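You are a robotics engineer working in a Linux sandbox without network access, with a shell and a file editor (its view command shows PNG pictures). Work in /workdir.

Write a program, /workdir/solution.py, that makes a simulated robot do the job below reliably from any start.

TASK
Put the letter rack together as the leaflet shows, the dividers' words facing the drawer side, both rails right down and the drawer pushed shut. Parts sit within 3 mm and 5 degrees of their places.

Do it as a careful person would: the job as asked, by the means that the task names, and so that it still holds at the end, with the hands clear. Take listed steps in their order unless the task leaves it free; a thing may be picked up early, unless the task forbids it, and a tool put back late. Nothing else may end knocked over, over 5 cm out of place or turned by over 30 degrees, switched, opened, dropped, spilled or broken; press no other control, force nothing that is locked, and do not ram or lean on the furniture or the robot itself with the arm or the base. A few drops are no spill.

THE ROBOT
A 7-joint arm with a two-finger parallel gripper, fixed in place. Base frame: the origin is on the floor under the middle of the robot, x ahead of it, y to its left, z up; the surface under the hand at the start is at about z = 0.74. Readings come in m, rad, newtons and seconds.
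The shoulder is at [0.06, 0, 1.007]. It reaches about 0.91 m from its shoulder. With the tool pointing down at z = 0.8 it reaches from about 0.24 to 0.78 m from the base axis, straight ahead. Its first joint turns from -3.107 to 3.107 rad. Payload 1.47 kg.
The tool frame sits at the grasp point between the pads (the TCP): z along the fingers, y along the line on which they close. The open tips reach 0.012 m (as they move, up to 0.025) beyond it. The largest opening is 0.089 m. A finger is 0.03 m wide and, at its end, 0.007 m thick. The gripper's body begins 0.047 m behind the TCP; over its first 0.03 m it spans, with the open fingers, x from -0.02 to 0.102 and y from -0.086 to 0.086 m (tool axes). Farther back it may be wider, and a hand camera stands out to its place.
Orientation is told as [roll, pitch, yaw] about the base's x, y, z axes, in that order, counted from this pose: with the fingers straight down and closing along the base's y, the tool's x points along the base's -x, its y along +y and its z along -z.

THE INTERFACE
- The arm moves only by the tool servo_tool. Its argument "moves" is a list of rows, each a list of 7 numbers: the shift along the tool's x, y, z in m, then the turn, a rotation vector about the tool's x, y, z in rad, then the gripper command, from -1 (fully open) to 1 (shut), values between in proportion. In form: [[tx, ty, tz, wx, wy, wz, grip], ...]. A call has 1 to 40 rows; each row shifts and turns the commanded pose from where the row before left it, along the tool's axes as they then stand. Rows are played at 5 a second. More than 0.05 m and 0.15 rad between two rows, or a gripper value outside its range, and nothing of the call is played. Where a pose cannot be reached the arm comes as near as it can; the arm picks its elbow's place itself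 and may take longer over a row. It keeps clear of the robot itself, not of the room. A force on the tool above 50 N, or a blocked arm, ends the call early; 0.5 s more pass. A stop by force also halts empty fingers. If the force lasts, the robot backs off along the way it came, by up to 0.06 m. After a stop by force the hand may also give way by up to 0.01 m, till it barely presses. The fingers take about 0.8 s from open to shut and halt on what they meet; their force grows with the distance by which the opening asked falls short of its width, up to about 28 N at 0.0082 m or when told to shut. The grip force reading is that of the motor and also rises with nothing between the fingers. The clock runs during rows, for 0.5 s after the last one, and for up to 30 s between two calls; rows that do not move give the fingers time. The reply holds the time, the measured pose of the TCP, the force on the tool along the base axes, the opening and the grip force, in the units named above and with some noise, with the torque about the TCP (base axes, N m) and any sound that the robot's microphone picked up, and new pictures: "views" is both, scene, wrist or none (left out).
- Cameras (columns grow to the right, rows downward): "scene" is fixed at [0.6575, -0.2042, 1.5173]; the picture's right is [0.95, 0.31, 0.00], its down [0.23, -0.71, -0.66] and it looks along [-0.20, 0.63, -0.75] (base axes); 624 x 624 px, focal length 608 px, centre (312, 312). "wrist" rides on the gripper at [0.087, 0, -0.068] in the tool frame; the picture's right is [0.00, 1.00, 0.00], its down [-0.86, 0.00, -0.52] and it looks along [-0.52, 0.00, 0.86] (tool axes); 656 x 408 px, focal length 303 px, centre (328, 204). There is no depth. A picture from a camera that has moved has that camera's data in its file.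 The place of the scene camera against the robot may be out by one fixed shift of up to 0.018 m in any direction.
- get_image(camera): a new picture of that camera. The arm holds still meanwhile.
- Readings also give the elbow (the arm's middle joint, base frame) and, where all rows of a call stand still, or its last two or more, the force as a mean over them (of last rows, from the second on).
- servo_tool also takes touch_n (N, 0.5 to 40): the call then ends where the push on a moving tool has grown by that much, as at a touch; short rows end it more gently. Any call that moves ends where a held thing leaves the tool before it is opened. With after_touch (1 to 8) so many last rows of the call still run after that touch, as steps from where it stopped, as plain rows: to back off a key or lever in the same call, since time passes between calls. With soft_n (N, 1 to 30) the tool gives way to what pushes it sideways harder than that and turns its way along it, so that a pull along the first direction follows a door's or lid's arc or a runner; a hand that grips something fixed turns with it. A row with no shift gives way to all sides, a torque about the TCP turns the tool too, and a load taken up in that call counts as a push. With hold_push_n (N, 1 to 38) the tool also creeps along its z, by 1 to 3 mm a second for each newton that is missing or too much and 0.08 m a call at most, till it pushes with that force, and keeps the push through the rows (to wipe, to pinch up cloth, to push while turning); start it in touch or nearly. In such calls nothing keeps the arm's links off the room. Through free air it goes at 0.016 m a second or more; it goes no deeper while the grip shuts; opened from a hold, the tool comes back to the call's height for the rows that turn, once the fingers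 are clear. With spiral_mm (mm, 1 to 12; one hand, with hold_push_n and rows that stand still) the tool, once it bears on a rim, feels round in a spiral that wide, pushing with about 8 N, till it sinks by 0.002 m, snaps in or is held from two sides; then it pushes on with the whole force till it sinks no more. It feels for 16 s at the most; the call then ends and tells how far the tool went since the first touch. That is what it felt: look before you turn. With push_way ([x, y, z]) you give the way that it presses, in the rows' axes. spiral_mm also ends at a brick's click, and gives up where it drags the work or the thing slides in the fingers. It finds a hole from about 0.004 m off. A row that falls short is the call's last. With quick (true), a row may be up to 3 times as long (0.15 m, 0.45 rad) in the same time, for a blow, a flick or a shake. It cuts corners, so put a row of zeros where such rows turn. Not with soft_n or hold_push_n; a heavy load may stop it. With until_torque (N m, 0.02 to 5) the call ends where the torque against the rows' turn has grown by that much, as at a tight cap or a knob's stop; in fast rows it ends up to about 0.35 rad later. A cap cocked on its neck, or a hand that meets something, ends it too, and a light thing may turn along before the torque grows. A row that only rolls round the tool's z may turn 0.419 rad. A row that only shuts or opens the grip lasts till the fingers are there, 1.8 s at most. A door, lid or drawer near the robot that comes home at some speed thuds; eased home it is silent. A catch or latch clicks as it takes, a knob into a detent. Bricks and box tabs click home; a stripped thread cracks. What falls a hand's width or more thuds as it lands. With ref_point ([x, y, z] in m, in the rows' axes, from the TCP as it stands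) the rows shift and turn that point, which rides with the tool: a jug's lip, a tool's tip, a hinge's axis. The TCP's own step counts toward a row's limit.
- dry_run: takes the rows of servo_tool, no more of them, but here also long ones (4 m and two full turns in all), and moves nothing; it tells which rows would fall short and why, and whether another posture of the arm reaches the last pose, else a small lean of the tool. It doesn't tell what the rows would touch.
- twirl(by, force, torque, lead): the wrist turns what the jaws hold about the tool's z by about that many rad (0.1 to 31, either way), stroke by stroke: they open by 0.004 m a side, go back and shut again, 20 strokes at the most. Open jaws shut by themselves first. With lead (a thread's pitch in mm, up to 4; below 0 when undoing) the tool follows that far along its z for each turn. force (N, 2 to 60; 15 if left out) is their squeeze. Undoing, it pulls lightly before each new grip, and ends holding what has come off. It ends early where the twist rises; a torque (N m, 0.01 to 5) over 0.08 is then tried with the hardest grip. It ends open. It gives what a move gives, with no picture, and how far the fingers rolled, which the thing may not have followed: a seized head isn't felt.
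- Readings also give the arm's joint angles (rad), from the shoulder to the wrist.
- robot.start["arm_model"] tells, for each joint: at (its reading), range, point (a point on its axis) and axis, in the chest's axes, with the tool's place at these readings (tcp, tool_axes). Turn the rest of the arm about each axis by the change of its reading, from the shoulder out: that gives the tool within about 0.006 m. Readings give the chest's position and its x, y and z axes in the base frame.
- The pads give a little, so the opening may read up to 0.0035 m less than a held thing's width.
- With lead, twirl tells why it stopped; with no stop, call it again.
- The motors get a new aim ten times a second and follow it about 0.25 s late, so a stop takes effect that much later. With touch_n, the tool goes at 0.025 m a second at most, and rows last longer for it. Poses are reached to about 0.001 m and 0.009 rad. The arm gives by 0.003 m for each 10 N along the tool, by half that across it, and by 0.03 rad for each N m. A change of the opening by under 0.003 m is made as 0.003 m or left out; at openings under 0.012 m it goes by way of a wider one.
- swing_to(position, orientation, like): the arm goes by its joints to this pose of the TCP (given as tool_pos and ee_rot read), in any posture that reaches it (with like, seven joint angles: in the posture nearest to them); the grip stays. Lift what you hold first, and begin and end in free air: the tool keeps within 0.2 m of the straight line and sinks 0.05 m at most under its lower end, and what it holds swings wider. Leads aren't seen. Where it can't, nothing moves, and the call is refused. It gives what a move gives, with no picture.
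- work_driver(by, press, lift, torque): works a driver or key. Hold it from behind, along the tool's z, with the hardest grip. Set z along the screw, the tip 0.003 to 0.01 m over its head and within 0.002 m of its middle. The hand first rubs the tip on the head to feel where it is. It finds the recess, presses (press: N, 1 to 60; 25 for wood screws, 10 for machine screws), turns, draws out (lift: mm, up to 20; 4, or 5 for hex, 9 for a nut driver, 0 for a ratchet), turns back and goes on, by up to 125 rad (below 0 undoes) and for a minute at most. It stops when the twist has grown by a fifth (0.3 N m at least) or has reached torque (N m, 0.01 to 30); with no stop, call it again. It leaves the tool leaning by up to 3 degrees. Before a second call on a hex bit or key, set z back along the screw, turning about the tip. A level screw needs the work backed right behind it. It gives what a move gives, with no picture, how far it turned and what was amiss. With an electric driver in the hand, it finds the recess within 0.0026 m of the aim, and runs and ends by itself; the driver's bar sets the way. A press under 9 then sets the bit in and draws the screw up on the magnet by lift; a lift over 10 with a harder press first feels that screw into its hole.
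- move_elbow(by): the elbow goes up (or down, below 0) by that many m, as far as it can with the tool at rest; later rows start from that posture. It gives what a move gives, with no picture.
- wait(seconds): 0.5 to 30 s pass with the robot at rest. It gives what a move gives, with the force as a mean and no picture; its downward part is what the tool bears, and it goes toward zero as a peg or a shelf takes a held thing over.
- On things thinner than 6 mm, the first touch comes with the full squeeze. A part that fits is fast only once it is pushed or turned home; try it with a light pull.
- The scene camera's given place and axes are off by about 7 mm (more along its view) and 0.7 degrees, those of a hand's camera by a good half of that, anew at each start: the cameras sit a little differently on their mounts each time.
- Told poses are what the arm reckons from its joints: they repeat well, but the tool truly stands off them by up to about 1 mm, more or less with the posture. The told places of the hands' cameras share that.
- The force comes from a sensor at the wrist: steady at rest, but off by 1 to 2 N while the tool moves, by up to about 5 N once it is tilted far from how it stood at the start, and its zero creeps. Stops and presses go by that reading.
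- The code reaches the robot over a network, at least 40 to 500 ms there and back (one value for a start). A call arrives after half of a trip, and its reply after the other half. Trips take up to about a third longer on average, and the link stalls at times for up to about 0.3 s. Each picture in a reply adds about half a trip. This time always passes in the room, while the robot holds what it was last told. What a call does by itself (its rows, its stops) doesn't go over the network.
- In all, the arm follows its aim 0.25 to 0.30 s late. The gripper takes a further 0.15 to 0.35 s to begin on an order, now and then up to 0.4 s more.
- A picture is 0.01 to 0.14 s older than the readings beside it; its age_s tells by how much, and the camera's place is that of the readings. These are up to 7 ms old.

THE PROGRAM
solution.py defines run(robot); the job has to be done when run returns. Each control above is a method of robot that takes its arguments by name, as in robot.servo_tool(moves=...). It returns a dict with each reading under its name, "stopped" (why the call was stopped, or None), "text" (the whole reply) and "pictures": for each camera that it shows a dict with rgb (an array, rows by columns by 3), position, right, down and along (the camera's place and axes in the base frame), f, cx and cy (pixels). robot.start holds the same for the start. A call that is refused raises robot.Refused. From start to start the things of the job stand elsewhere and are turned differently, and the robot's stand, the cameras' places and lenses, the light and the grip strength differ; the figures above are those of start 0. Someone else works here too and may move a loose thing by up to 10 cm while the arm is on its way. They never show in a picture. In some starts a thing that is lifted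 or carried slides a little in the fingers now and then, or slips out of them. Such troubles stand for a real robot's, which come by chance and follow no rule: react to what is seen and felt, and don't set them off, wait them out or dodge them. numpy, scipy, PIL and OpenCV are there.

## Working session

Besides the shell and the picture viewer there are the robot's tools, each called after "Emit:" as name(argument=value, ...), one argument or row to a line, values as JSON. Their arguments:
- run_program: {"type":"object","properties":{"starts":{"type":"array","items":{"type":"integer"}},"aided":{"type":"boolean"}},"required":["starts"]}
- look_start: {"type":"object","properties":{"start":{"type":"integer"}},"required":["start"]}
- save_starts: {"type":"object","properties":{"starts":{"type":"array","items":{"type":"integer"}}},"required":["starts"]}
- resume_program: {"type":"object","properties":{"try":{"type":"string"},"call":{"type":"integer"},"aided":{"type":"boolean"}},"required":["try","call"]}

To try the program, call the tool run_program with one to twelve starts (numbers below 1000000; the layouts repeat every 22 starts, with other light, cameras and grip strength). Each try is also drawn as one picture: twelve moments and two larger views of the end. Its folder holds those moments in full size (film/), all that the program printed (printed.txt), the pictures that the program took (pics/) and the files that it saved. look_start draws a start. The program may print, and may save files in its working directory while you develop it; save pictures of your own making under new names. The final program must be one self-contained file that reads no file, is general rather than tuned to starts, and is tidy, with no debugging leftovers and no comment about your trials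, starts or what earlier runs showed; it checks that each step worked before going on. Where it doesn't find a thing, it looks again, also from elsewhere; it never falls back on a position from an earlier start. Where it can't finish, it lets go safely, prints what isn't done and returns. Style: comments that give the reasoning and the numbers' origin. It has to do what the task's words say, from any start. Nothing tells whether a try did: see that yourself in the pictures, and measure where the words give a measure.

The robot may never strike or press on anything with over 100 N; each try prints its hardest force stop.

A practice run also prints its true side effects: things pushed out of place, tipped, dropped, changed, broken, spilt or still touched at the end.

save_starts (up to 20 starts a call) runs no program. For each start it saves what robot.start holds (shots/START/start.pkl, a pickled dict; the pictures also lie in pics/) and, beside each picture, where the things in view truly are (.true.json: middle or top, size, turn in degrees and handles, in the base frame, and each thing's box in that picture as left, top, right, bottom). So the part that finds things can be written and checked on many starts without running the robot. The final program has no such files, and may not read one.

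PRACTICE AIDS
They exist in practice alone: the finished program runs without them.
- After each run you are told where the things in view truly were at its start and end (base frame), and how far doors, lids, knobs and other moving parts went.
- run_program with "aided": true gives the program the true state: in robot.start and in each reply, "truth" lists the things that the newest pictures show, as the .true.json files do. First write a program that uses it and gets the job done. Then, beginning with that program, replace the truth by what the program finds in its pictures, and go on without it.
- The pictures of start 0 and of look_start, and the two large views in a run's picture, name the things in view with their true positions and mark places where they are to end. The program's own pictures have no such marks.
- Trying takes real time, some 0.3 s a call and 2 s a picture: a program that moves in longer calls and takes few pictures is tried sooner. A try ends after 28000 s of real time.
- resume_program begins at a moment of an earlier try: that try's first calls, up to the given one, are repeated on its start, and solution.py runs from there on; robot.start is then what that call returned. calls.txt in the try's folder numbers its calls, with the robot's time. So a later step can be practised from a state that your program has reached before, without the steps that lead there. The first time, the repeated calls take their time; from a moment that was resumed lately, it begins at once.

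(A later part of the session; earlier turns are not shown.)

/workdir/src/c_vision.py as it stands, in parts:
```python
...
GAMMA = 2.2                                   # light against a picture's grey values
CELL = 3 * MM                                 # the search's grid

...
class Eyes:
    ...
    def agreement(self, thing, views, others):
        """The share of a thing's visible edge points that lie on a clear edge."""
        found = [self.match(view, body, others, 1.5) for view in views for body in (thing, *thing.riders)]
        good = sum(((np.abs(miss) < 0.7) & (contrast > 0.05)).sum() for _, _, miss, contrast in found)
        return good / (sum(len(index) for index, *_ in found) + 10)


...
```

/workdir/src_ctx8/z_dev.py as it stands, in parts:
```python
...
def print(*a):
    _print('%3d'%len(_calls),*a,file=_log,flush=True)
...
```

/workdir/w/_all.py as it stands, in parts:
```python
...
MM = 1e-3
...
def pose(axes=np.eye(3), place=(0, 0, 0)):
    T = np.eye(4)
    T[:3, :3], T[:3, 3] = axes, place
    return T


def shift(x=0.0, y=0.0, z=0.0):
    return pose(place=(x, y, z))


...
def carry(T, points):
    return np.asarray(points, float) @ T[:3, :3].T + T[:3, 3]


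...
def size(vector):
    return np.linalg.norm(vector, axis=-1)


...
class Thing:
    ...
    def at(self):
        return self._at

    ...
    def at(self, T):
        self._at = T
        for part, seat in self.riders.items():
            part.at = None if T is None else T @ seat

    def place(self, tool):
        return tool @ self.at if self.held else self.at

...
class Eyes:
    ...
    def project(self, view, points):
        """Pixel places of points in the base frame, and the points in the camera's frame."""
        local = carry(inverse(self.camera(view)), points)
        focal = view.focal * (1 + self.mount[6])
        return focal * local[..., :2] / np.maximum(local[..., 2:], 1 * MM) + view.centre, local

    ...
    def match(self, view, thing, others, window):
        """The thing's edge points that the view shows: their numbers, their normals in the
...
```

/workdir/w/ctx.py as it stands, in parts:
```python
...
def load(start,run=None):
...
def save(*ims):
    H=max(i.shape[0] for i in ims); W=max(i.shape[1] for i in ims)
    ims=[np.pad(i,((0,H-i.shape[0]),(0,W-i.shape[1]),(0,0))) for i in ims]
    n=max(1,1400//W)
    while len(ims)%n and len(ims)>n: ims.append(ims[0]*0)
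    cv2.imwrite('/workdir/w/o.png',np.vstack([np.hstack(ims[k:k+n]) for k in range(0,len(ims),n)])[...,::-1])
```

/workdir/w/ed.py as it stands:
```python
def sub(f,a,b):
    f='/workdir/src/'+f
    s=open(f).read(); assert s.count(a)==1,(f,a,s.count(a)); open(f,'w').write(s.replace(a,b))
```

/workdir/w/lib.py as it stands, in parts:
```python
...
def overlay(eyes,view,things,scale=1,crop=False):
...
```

Emit:
run_program(
  starts=[23,25,26,29,33,36],
)

```text
start 23: the program ran to its end; ended at 607 s after 183 calls; force stops 0; side effects: none; picture: runs/027_start23/film.png
truly, at the start (base frame, m): letter rack base middle [0.683, 0.002, 0.761], turned -141.0 degrees; red divider middle [0.618, 0.302, 0.784], turned -106.0 degrees; yellow divider middle [0.565, 0.317, 0.794], turned -106.0 degrees; green divider middle [0.724, 0.272, 0.804], turned -106.0 degrees; blue divider middle [0.671, 0.287, 0.814], turned -106.0 degrees; notched rail middle [0.676, -0.21, 0.766], turned 1.0 degrees; notched rail middle [0.677, -0.26, 0.766], turned 1.0 degrees; pen cup middle [0.763, -0.334, 0.783], turned -89.0 degrees; stamp drawer middle [0.639, -0.336, 0.759], turned -89.0 degrees; divider tray middle [0.656, 0.291, 0.749], turned -106.0 degrees
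truly, at the end (base frame, m): letter rack base middle [0.622, -0.031, 0.761], turned -151.0 degrees; red divider middle [0.618, 0.302, 0.784], turned -106.0 degrees; yellow divider middle [0.565, 0.317, 0.794], turned -106.0 degrees; blue divider middle [0.671, 0.287, 0.814], turned -106.0 degrees; notched rail middle [0.676, -0.21, 0.766], turned 1.0 degrees; notched rail middle [0.677, -0.26, 0.766], turned 1.0 degrees; pen cup middle [0.557, -0.09, 0.812], turned -46.0 degrees; stamp drawer middle [0.531, -0.043, 0.761], turned -151.0 degrees; fittings tray middle [0.692, -0.28, 0.749], turned -89.0 degrees; leaflet middle [0.949, -0.03, 0.873], turned -94.0 degrees; divider tray middle [0.656, 0.291, 0.749], turned -106.0 degrees

start 25: the program ran to its end; ended at 464 s after 129 calls; force stops 0; side effects: none; picture: runs/027_start25/film.png
truly, at the start (base frame, m): letter rack base middle [0.528, 0.364, 0.761], turned -140.0 degrees; red divider middle [0.317, 0.56, 0.784], turned -27.0 degrees; yellow divider middle [0.293, 0.511, 0.794], turned -27.0 degrees; green divider middle [0.366, 0.659, 0.804], turned -27.0 degrees; blue divider middle [0.342, 0.61, 0.814], turned -27.0 degrees; notched rail middle [0.664, 0.274, 0.766], turned 45.0 degrees; notched rail middle [0.7, 0.239, 0.766], turned 45.0 degrees; pen cup middle [0.813, 0.245, 0.783], turned -45.0 degrees; stamp drawer middle [0.724, 0.158, 0.759], turned -45.0 degrees; divider tray middle [0.335, 0.596, 0.749], turned -27.0 degrees
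truly, at the end (base frame, m): letter rack base middle [0.502, 0.297, 0.761], turned -129.0 degrees; red divider middle [0.317, 0.56, 0.784], turned -27.0 degrees; yellow divider middle [0.293, 0.511, 0.794], turned -27.0 degrees; green divider middle [0.366, 0.659, 0.804], turned -27.0 degrees; blue divider middle [0.342, 0.61, 0.814], turned -27.0 degrees; notched rail middle [0.664, 0.275, 0.766], turned 45.0 degrees; notched rail middle [0.7, 0.239, 0.766], turned 45.0 degrees; pen cup middle [0.813, 0.245, 0.783], turned -45.0 degrees; stamp drawer middle [0.727, 0.326, 0.785], turned -56.0 degrees; divider tray middle [0.335, 0.596, 0.749], turned -27.0 degrees

start 26: the program ran to its end; ended at 364 s after 136 calls; force stops 0; side effects: none; picture: runs/027_start26/film.png
truly, at the start (base frame, m): letter rack base middle [0.486, 0.375, 0.761], turned -48.0 degrees; red divider middle [0.31, 0.559, 0.784], turned -46.0 degrees; yellow divider middle [0.27, 0.522, 0.794], turned -46.0 degrees; green divider middle [0.39, 0.635, 0.804], turned -46.0 degrees; blue divider middle [0.35, 0.597, 0.814], turned -46.0 degrees; notched rail middle [0.673, 0.254, 0.766], turned 37.0 degrees; notched rail middle [0.702, 0.214, 0.766], turned 37.0 degrees; pen cup middle [0.815, 0.204, 0.783], turned -53.0 degrees; stamp drawer middle [0.716, 0.13, 0.759], turned -53.0 degrees; divider tray middle [0.339, 0.587, 0.749], turned -46.0 degrees
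truly, at the end (base frame, m): letter rack base middle [0.486, 0.375, 0.761], turned -48.0 degrees; red divider middle [0.31, 0.559, 0.784], turned -46.0 degrees; yellow divider middle [0.27, 0.522, 0.794], turned -46.0 degrees; blue divider middle [0.35, 0.597, 0.814], turned -46.0 degrees; notched rail middle [0.673, 0.254, 0.766], turned 37.0 degrees; notched rail middle [0.702, 0.214, 0.766], turned 37.0 degrees; pen cup middle [0.558, 0.325, 0.812], turned -45.0 degrees; stamp drawer middle [0.518, 0.289, 0.761], turned -48.0 degrees; fittings tray middle [0.726, 0.207, 0.749], turned -53.0 degrees; leaflet middle [0.735, 0.594, 0.873], turned -39.0 degrees; divider tray middle [0.339, 0.587, 0.749], turned -46.0 degrees

start 29: the program ran to its end; ended at 518 s after 172 calls; force stops 0; side effects: none; picture: runs/027_start29/film.png
truly, at the start (base frame, m): letter rack base middle [0.595, 0.402, 0.761], turned 133.0 degrees; red divider middle [0.35, 0.534, 0.784], turned -42.0 degrees; yellow divider middle [0.313, 0.493, 0.794], turned -42.0 degrees; green divider middle [0.424, 0.616, 0.804], turned -42.0 degrees; blue divider middle [0.387, 0.575, 0.814], turned -42.0 degrees; notched rail middle [0.71, 0.219, 0.766], turned 47.0 degrees; notched rail middle [0.746, 0.185, 0.766], turned 47.0 degrees; pen cup middle [0.859, 0.196, 0.783], turned -43.0 degrees; stamp drawer middle [0.774, 0.105, 0.759], turned -43.0 degrees; divider tray middle [0.377, 0.564, 0.749], turned -42.0 degrees
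truly, at the end (base frame, m): letter rack base middle [0.48, 0.218, 0.761], turned -148.0 degrees; red divider middle [0.35, 0.534, 0.784], turned -42.0 degrees; yellow divider middle [0.313, 0.493, 0.794], turned -42.0 degrees; green divider middle [0.424, 0.616, 0.804], turned -42.0 degrees; blue divider middle [0.387, 0.575, 0.814], turned -42.0 degrees; notched rail middle [0.71, 0.219, 0.766], turned 47.0 degrees; notched rail middle [0.746, 0.185, 0.766], turned 47.0 degrees; pen cup middle [0.859, 0.196, 0.783], turned -43.0 degrees; stamp drawer middle [0.772, 0.142, 0.759], turned -51.0 degrees; divider tray middle [0.377, 0.564, 0.749], turned -42.0 degrees

start 33: the program ran to its end; ended at 887 s after 279 calls; force stops 0; side effects: none; picture: runs/027_start33/film.png
truly, at the start (base frame, m): letter rack base middle [0.614, -0.042, 0.761], turned -8.0 degrees; red divider middle [0.619, 0.285, 0.784], turned -88.0 degrees; yellow divider middle [0.564, 0.282, 0.794], turned -88.0 degrees; green divider middle [0.729, 0.289, 0.804], turned -88.0 degrees; blue divider middle [0.674, 0.287, 0.814], turned -88.0 degrees; notched rail middle [0.676, -0.222, 0.766], turned -3.0 degrees; notched rail middle [0.673, -0.272, 0.766], turned -3.0 degrees; pen cup middle [0.754, -0.352, 0.783], turned -93.0 degrees; stamp drawer middle [0.63, -0.344, 0.759], turned -93.0 degrees; fittings tray middle [0.687, -0.293, 0.749], turned -93.0 degrees
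truly, at the end (base frame, m): letter rack base middle [0.538, 0.019, 0.761], turned 9.0 degrees; red divider middle [0.619, 0.285, 0.784], turned -88.0 degrees; yellow divider middle [0.564, 0.282, 0.794], turned -88.0 degrees; green divider middle [0.729, 0.289, 0.804], turned -88.0 degrees; blue divider middle [0.674, 0.287, 0.814], turned -88.0 degrees; notched rail middle [0.676, -0.222, 0.766], turned -4.0 degrees; notched rail middle [0.673, -0.272, 0.766], turned -3.0 degrees; pen cup middle [0.619, 0.051, 0.812], turned -47.0 degrees; stamp drawer middle [0.627, -0.002, 0.761], turned 9.0 degrees; divider tray middle [0.659, 0.286, 0.749], turned -88.0 degrees; leaflet middle [0.932, -0.017, 0.873], turned -90.0 degrees; fittings tray middle [0.687, -0.293, 0.749], turned -93.0 degrees

start 36: the program ran to its end; ended at 407 s after 136 calls; force stops 0; side effects: none; picture: runs/027_start36/film.png
truly, at the start (base frame, m): letter rack base middle [0.641, 0.045, 0.761], turned 166.0 degrees; red divider middle [0.631, 0.311, 0.784], turned -76.0 degrees; yellow divider middle [0.578, 0.297, 0.794], turned -76.0 degrees; green divider middle [0.738, 0.337, 0.804], turned -76.0 degrees; blue divider middle [0.684, 0.324, 0.814], turned -76.0 degrees; notched rail middle [0.67, -0.182, 0.766], turned -3.0 degrees; notched rail middle [0.667, -0.232, 0.766], turned -3.0 degrees; pen cup middle [0.749, -0.311, 0.783], turned -93.0 degrees; stamp drawer middle [0.625, -0.305, 0.759], turned -93.0 degrees; fittings tray middle [0.681, -0.253, 0.749], turned -93.0 degrees
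truly, at the end (base frame, m): letter rack base middle [0.521, -0.004, 0.761], turned -179.0 degrees; red divider middle [0.631, 0.311, 0.784], turned -76.0 degrees; yellow divider middle [0.578, 0.297, 0.794], turned -76.0 degrees; green divider middle [0.738, 0.337, 0.804], turned -76.0 degrees; blue divider middle [0.684, 0.324, 0.814], turned -76.0 degrees; notched rail middle [0.67, -0.182, 0.766], turned -3.0 degrees; notched rail middle [0.667, -0.232, 0.766], turned -3.0 degrees; pen cup middle [0.436, -0.026, 0.812], turned -67.0 degrees; stamp drawer middle [0.435, 0.029, 0.761], turned -179.0 degrees; fittings tray middle [0.681, -0.253, 0.749], turned -93.0 degrees
```

```bash
cd /workdir && cat > w/sum.sh <<'E'
#!/bin/bash
# sum.sh RUN : troubles and ends of all starts of a run
for d in /workdir/runs/$1_start*; do echo "== ${d##*/} $(grep -c 'STEP bring' $d/dev.txt) pulls; $(tail -1 $d/dev.txt)"; grep 'DROP\|set up\|Mishap\|Not done\|found\|Error\|set down \[\|cup end' $d/dev.txt | sed -E 's/the commanded pose.*//; s/the force on the tool changed.*/touch/; s/the hand was stopped on its way/stopped/; s/([0-9]\.[0-9]{2})[0-9]+/\1/g; s/  +/ /g; s/(found [a-z ]+)\[[^]]*\]/\1/' | grep -v "Mishap: the held thing" | cut -c1-120 | awk '{k=$0; sub(/^ *[0-9]+/,"",k); gsub(/[-0-9.]+/,"",k); if (k ~ /Mishap/ && ++n[k]>2) {if(n[k]==3) print "..."; stop=1}; if(!stop||k~/Not done/) print}'; done
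E
w/sum.sh 027
```

```text
== 027_start23 1 pulls; 183 real 593 cpu 69 sim 607 FINISHED
 37 DROP drawer 20 40 [ 424.59 -249.12 94.35] 39.22
 47 found drawer  -0.47 0.24
 92 cup end 1 facing 0.88 spread 1.15
100 DROP pen cup 9 19 [ 829.17 -197.16 117.77] 42.38
121 found pen cup  15.72 50.39
121 cup end 1 facing 0.99 spread 0.07
121 cup end 1 facing 0.92 spread 0.09
136 found pen cup  13.33 29.04
136 cup end 1 facing 0.55 spread 0.66
136 cup end 1 facing 0.81 spread 1.11
136 cup end 1 facing 0.41 spread 0.43
136 set up: stage 0 width 48 [11.08 -0. 34.98 ] [-0.25 0.78 0.78 0.1 -0.31 0.30]
149 set down [0.07 0.57 1.68 0.15 0.06 0.26] [-0.26 -0.06 0.64]
166 cup end 1 facing 0.80 spread 0.93
== 027_start25 1 pulls; 129 real 453 cpu 108 sim 464 unfinished
 20 found blue divider  7.39 0.08
 44 DROP drawer 8 43 [689.46 299.88 92.27] 29.49
 72 Mishap: the drawer is not to be seen
 99 Mishap: the drawer is not to be seen
...
129 Not done: not seen in place: blue divider, green divider, yellow divider, red divider, first rail, second rail, draw
== 027_start26 0 pulls; 136 real 365 cpu 30 sim 364 FINISHED
 27 DROP drawer 7 18 [642.76 197.55 116.33 ] 48.93
 37 found drawer  7.20 11.05
 87 cup end 1 facing 0.90 spread 1.22
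 95 DROP pen cup 4 17 [853.98 217.65 77.18] 38.34
105 found pen cup  7.78 0.35
105 cup end 1 facing 0.81 spread 1.11
105 cup end 1 facing 1.00 spread 1.58
105 cup end 1 facing 0.81 spread 1.21
119 cup end 1 facing 0.90 spread 1.18
== 027_start29 2 pulls; 172 real 479 cpu 70 sim 518 unfinished
 49 DROP drawer 5 40 [766.66 140.05 134.57] 34.87
 59 found drawer  5.87 0.23
 67 Mishap: the hand cannot get at the drawer
 76 found drawer  5.65 0.16
 84 Mishap: the hand cannot get at the drawer
 93 found drawer  6.77 0.32
...
172 Not done: not seen in place: blue divider, green divider, yellow divider, red divider, first rail, second rail, draw
== 027_start33 3 pulls; 279 real 864 cpu 70 sim 886 FINISHED
 28 Mishap: the fingers did not find the base's recess
 38 found base  -0.21 0.05
 70 DROP drawer 8 22 [ 662.86 -246.10 89.24] 30.73
 80 found drawer  45.69 0.11
137 cup end 1 facing 0.89 spread 1.25
145 DROP pen cup 8 20 [ 773.16 -207.17 109.94] 36.07
154 found pen cup  14.29 21.96
154 cup end 1 facing 0.91 spread 1.38
154 cup end 1 facing 0.90 spread 1.50
154 cup end 1 facing 0.51 spread 0.82
162 set up: stage 0 width 48 [12.36 -0. 58.34 ] [-0.29 0.73 0.81 -0.57 -0.14 -1.33 ]
175 set down [-0.01 0.04 1.84 0. 0.17 -0.01] [-0.33 0.45 1.27]
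191 cup end 1 facing 0.81 spread 1.32
206 Mishap: the pen cup does not find its way in
212 set down [ 0.15 0.17 1.61 -0.28 0.15 -0.14] [-0.7 -0.24 1.61]
228 cup end 1 facing 0.80 spread 1.24
244 Mishap: the pen cup does not find its way in
250 set down [ 1.31 0.50 2.05 -0.08 -0.00 0.02] [-0.92 0.23 1.29]
266 cup end 1 facing 0.80 spread 1.24
== 027_start36 1 pulls; 136 real 409 cpu 36 sim 407 FINISHED
 38 DROP drawer 10 51 [ 563.58 -287.79 126.51] 42.29
 48 found drawer  14.48 9.55
 91 cup end 1 facing 0.86 spread 1.38
 99 DROP pen cup 8 26 [ 809.27 -275. 104.92 ] 39.35
109 found pen cup  7.15 0.40
109 cup end 1 facing 0.84 spread 1.31
109 cup end 1 facing 0.99 spread 1.56
109 cup end 1 facing 0.81 spread 0.95
123 cup end 1 facing 0.87 spread 1.52
```

```bash
cd /workdir && sed -n '/^185/,/^208/p;/^232/,/^244/p;/^266/,$p' runs/027_start33/dev.txt | grep -v "measure.*\(divider\|rail\|tray\)" | cut -c1-150; cd w; cat > q.py <<'E'
from ctx import *
ims=[]
for st,c,name in ((23,121,'pen cup'),(25,53,'drawer'),(29,59,'drawer')):
    L,J,view,state=load(st,'027')
    c=[f['call'] for f in L['fits'] if name in f['loose'] and f['call']>=c][0]
    fs=[f for f in L['fits'] if f['call']==c]; k=int(np.argmax([f['q'][0] for f in fs]))
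    print(st,c,[round(f['q'][0],2) for f in fs])
    f=state(c,k,'after')
    t=[t for t in J.things if t.name==name][0]
    if st==25: t.at=shift(.727,.326,.775)
    for v in f['views'][:3]:
        V=view(v); im=overlay(J.eyes,V,[t]*(st!=25),2); p=2*J.eyes.project(V,t.at[:3,3])[0].astype(int)
        ims.append(np.pad(im,((240,240),(240,240),(0,0)))[p[1]+90:p[1]+390,p[0]+10:p[0]+470])
save(*ims)
E
python q.py
```

```text
185     measure base 0.84 (1: 0.84) [-0.458  0.177  0.033 -0.011 -0.003 -0.079]
185     measure pen cup 0.55 (39: 0.55) [ 1.047  0.284 -0.003  0.001  0.001 -0.269]
185 STEP fetch pen cup t 566.0
185   room 5.0 [-0.489  0.449  0.807 -0.002 -0.002 -0.   ]
189     measure pen cup 0.59 (39: 0.59) [ 1.119  0.313  0.827  0.089  0.1   -0.359]
191     measure pen cup 0.73 (1: 0.73) [ 0.412 -0.406  0.695  0.071  0.099 -0.252]
191     cup end 1 facing 0.81 spread 1.323
193   took pen cup: opening 48.0 [ 0.13 -0.15 -0.09] [-0.172  0.134  0.997  0.095 -0.195  0.276]
194 STEP put_cup pen cup t 602.2
196     measure pen cup 0.65 (7: 0.65) [-0.338  0.026  0.381 -0.076  0.352 -0.024]
196     sight 0.63 sag 0.0
196     measure base 0.46 (39: 0.46) [ 0.442 -0.635  0.338  0.037 -0.083  0.337]
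198     measure pen cup 0.84 (7: 0.84) [ 0.147 -0.127  0.182 -0.091  0.043 -0.041]
198     sight 0.83 sag 0.0
198     measure base 0.62 (35: 0.48) [-15.333   0.559   0.258  -0.022  -0.035  -0.282]
202     left 2.1 push 3.0 slide [0. 0. 0.] [-0.27  0.27  2.97]
203     left 2.1 push 4.2 slide (4, 0, 0) [-1.19  0.37  4.21]
204     left 2.1 push 3.5 slide (0, 4, 0) [ 1.07 -0.97  3.46]
205     left 2.1 push 4.0 slide (-4, 0, 0) [0.94 1.82 4.02]
206     left 2.1 push 4.9 slide (0, -4, 0) [-1.39  2.03  4.86]
206 Mishap: the pen cup does not find its way in
208 STEP set_down pen cup t 652.4
266     measure pen cup 0.79 (1: 0.79) [ 0.246  0.185  0.408  0.033  0.063 -0.557]
266     cup end 1 facing 0.80 spread 1.243
268   took pen cup: opening 47.7 [-0.34  0.59 -0.06] [-0.426  0.266  0.416  0.033  0.053 -0.241]
269 STEP put_cup pen cup t 854.1
271     measure pen cup 0.62 (7: 0.62) [-0.56  -0.013  0.777 -0.115  0.208 -0.006]
271     sight 0.56 sag 0.0
271     measure base 0.59 (33: 0.44) [-12.264   0.024  -0.153   0.014   0.026   0.029]
273     measure pen cup 0.82 (7: 0.82) [ 0.182 -0.178  0.26  -0.103  0.052 -0.006]
273     sight 0.82 sag 0.0
273     measure base 0.58 (20: 0.45) [12.24  -0.379  0.263  0.038 -0.048 -0.099]
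276   in [ 0.333  0.123  1.585 -0.114  0.199  0.143] True [-0.17  0.04  1.21]
279     measure base 0.78 (1: 0.78) [ 0.039  0.128  0.43   0.03  -0.014  0.109]
279   CHECK pen cup 0.83 [-0.049 -0.421  1.2    0.     0.194 -0.   ]
279 STEP _ca t 886.3
279 real 864 cpu 70 sim 886 FINISHED
23 121 [np.float64(0.2), np.float64(0.25), np.float64(0.3), np.float64(0.33), np.float64(0.29), np.float64(0.32), np.float64(0.51), np.float64(0.32), np.float64(0.23), np.float64(0.22), np.float64(0.16), np.float64(0.16), np.float64(0.3), np.float64(0.28), np.float64(0.13), np.float64(0.16), np.float64(0.22), np.float64(0.45), np.float64(0.41), np.float64(0.35), np.float64(0.49), np.float64(0.38), np.float64(0.49), np.float64(0.43), np.float64(0.28), np.float64(0.36), np.float64(0.49), np.float64(0.41), np.float64(0.5), np.float64(0.49), np.float64(0.19), np.float64(0.36), np.float64(0.49), np.float64(0.55), np.float64(0.49), np.float64(0.39), np.float64(0.3), np.float64(0.37), np.float64(0.18), np.float64(0.37), np.float64(0.25), np.float64(0.52), np.float64(0.3), np.float64(0.44), np.float64(0.31), np.float64(0.29), np.float64(0.4), np.float64(0.32), np.float64(0.21), np.float64(0.37), np.float64(0.2), np.float64(0.35), np.float64(0.25), np.float64(0.27), np.float64(0.16), np.float64(0.29)]
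25 54 [np.float64(0.2), np.float64(0.23), np.float64(0.29), np.float64(0.25), np.float64(0.25), np.float64(0.24), np.float64(0.19), np.float64(0.25), np.float64(0.34), np.float64(0.27), np.float64(0.19), np.float64(0.34), np.float64(0.33), np.float64(0.29), np.float64(0.4), np.float64(0.38), np.float64(0.32), np.float64(0.18), np.float64(0.32), np.float64(0.27), np.float64(0.41), np.float64(0.41), np.float64(0.32), np.float64(0.33), np.float64(0.29), np.float64(0.29), np.float64(0.37), np.float64(0.3), np.float64(0.28), np.float64(0.22), np.float64(0.28), np.float64(0.29), np.float64(0.38), np.float64(0.4), np.float64(0.26), np.float64(0.38), np.float64(0.27), np.float64(0.32), np.float64(0.19), np.float64(0.18), np.float64(0.19), np.float64(0.19), np.float64(0.27), np.float64(0.27), np.float64(0.31), np.float64(0.24), np.float64(0.32), np.float64(0.25), np.float64(0.28), np.float64(0.2), np.float64(0.28)]
29 59 [np.float64(0.84), np.float64(0.5), np.float64(0.46), np.float64(0.43), np.float64(0.46), np.float64(0.5), np.float64(0.78), np.float64(0.85), np.float64(0.85), np.float64(0.85), np.float64(0.25), np.float64(0.42), np.float64(0.5), np.float64(0.36), np.float64(0.23), np.float64(0.23)]
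```

View /workdir/w/o.png

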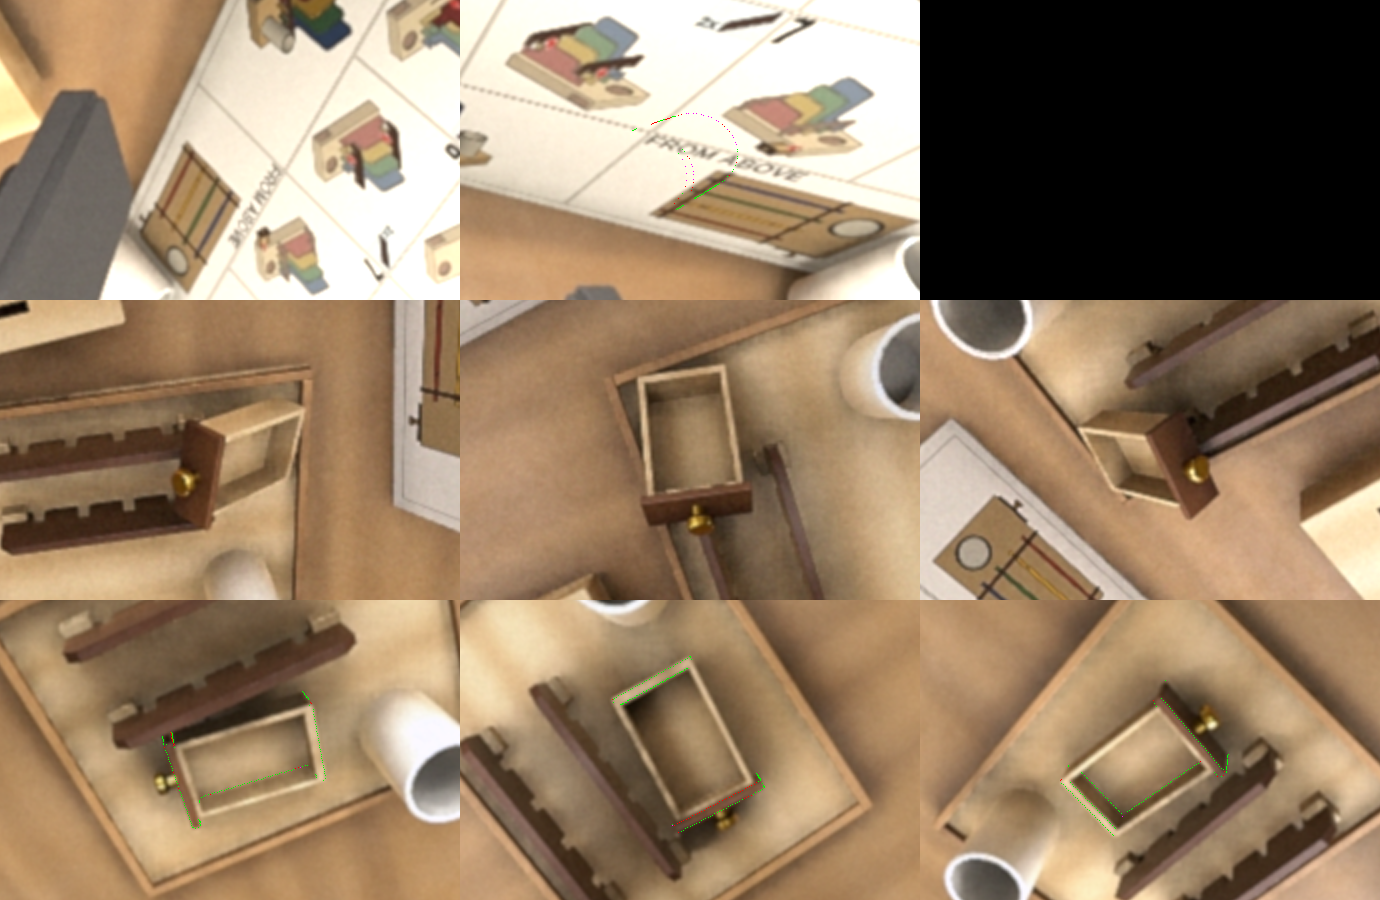

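```bash
cd /workdir/w; cat > q.py <<'E'
from ctx import *
ims=[]
L,J,view,state=load(33,'027')
fs=[f for f in L['fits'] if f['call']==198]
for k in (8,len(fs)-1):
    f=state(198,k,'after'); V=view(198); print(list(f['loose']),f['q'])
    i,n,m,c=J.eyes.match(V,J.base,J.things,1.5); print(len(i),((abs(m)<.7)&(c>.05)).sum(),(c>.05).sum())
    ims.append(overlay(J.eyes,V,[J.base],1))
save(*ims)
E
python q.py; grep -h "measure base" ../runs/02[01347]_start*/dev.txt | grep -v "(1:" | sed 's/.*base//' | awk '{gsub(/[\[\]():]/," "); if ($4*$4+$5*$5>4) print}' | head -40
```

```text
['base'] [np.float64(0.47717842323651455)]
231 115 229
['base'] [np.float64(0.6192307692307693)]
212 125 137
 0.76  5  0.37   -6.29   0.942  0.052 -0.02  -0.017  0.092 
 0.62  35  0.48   -15.333   0.559   0.258  -0.022  -0.035  -0.282 
 0.86  20  0.51   15.004  0.235 -0.142 -0.037  0.019 -0.039 
 0.58  33  0.48   -12.526  -0.319  -0.037   0.012   0.005   0.036 
 0.87  2  0.56   11.597  0.399 -0.165 -0.046 -0.037  0.042 
 0.59  33  0.44   -12.264   0.024  -0.153   0.014   0.026   0.029 
 0.58  20  0.45   12.24  -0.379  0.263  0.038 -0.048 -0.099 
```

View /workdir/w/o.png

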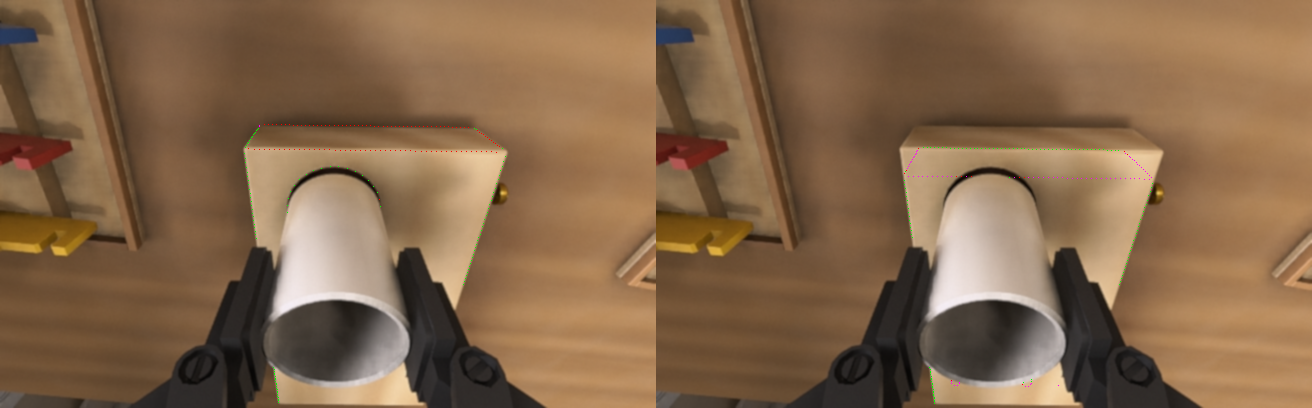

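```bash
cd /workdir/w; python - <<'E'
from ed import sub
sub('c_vision.py','''        found = [self.match(view, body, others, 1.5) for view in views for body in (thing, *thing.riders)]
        good = sum(((np.abs(miss) < 0.7) & (contrast > 0.05)).sum() for _, _, miss, contrast in found)
        return good / (sum(len(index) for index, *_ in found) + 10)
''','''        good, count = 0, 10
        for view in views:
            for body in (thing, *thing.riders):
                index, _, miss, contrast = self.match(view, body, others, 1.5)
                # From close by, the shapes' own errors of up to 0.8 mm count for more than the edges'.
                depth = self.project(view, carry(body.place(view.tool), body.shape.points[index]))[1][:, 2]
                near = np.abs(miss) < np.clip(TOL * view.focal / depth, 0.7, 1.6)
                good, count = good + (near & (contrast > 0.05)).sum(), count + len(index)
        return good / count
''')
sub('c_vision.py','CELL = 3 * MM ','TOL = 0.8 * MM\nCELL = 3 * MM ')
E
cat > t16.py <<'E'
from ctx import *
import lib,collections
res=collections.defaultdict(list)
for run,st in [('021',s) for s in (26,29,31,33,35,37)]+[('027',33),('024',28)]:
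    L,J,view,state=load(st,run); groups=collections.defaultdict(list); cnt=collections.Counter()
    for f in L['fits']:
        k=cnt[f['call']]; cnt[f['call']]+=1
        if len(f['views'])<=2 and f['call']>20: groups[f['call'],list(f['loose'])[0]].append((k,f))
    for (c,name),fs in groups.items():
        V=[view(v) for v in fs[0][1]['views']]; t=[t for t in J.things if t.name==name][0]
        fs=[(k,f) for k,f in fs if f['views']==fs[0][1]['views']]
        def q(k):
            state(c,k,'after'); o=[]
            for lib.TOL in (0,.8e-3): o.append(J.eyes.agreement(t,V,J.things))
            return o
        first=q(fs[0][0]); kind=name.split()[-1]+(' held' if t.held else '')
        res[kind].append(first)
        far=[(k,f) for k,f in fs[1:] if size((f['after'][name][0]-fs[0][1]['after'][name][0])[:3,3])>3e-3]
        if far and not t.held:
            k=max(far,key=lambda e:e[1]['q'][0])[0]; b=q(k)
            if b[0]>first[0]-.05 or b[1]>first[1]-.05: print(st,c,name,np.round(first,2),'far',np.round(b,2))
for k,v in res.items(): print(k,len(v),'old',np.percentile(np.array(v)[:,0],[0,5,25,50]).round(2),'new',np.percentile(np.array(v)[:,1],[0,5,25,50]).round(2))
E
python t16.py
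```

```text
26 37 yellow divider [0.48 0.52] far [0.84 0.85]
26 50 green divider [0.45 0.49] far [0.5  0.54]
29 220 base [0.5  0.72] far [0.46 0.62]
31 66 green divider [0.39 0.45] far [0.53 0.55]
31 66 red divider [0.24 0.26] far [0.42 0.43]
35 58 blue divider [0.64 0.71] far [0.81 0.82]
35 92 green divider [0.42 0.46] far [0.8  0.84]
35 92 red divider [0.47 0.49] far [0.53 0.54]
35 140 red divider [0.47 0.51] far [0.48 0.54]
37 197 second rail [0.51 0.55] far [0.86 0.89]
33 101 base [0.47 0.73] far [0.41 0.69]
33 196 base [0.46 0.77] far [0.5  0.62]
33 198 base [0.48 0.71] far [0.62 0.65]
33 233 base [0.48 0.76] far [0.58 0.61]
33 235 base [0.53 0.58] far [0.61 0.87]
33 271 base [0.44 0.91] far [0.59 0.63]
33 273 base [0.45 0.48] far [0.58 0.88]
28 64 green divider [0.31 0.34] far [0.84 0.85]
divider held 57 old [0.33 0.69 0.75 0.8 ] new [0.46 0.9  0.91 0.92]
base 201 old [0.43 0.56 0.72 0.78] new [0.48 0.77 0.89 0.92]
divider 164 old [0.24 0.48 0.78 0.83] new [0.26 0.52 0.82 0.87]
rail 64 old [0.51 0.66 0.79 0.84] new [0.55 0.81 0.86 0.9 ]
rail held 30 old [0.48 0.58 0.66 0.73] new [0.78 0.79 0.85 0.88]
drawer 35 old [0.59 0.63 0.7  0.76] new [0.61 0.67 0.84 0.88]
drawer held 16 old [0.38 0.38 0.51 0.56] new [0.49 0.6  0.78 0.84]
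cup 39 old [0.59 0.69 0.78 0.85] new [0.61 0.74 0.85 0.9 ]
cup held 20 old [0.56 0.58 0.77 0.83] new [0.68 0.71 0.86 0.88]
```

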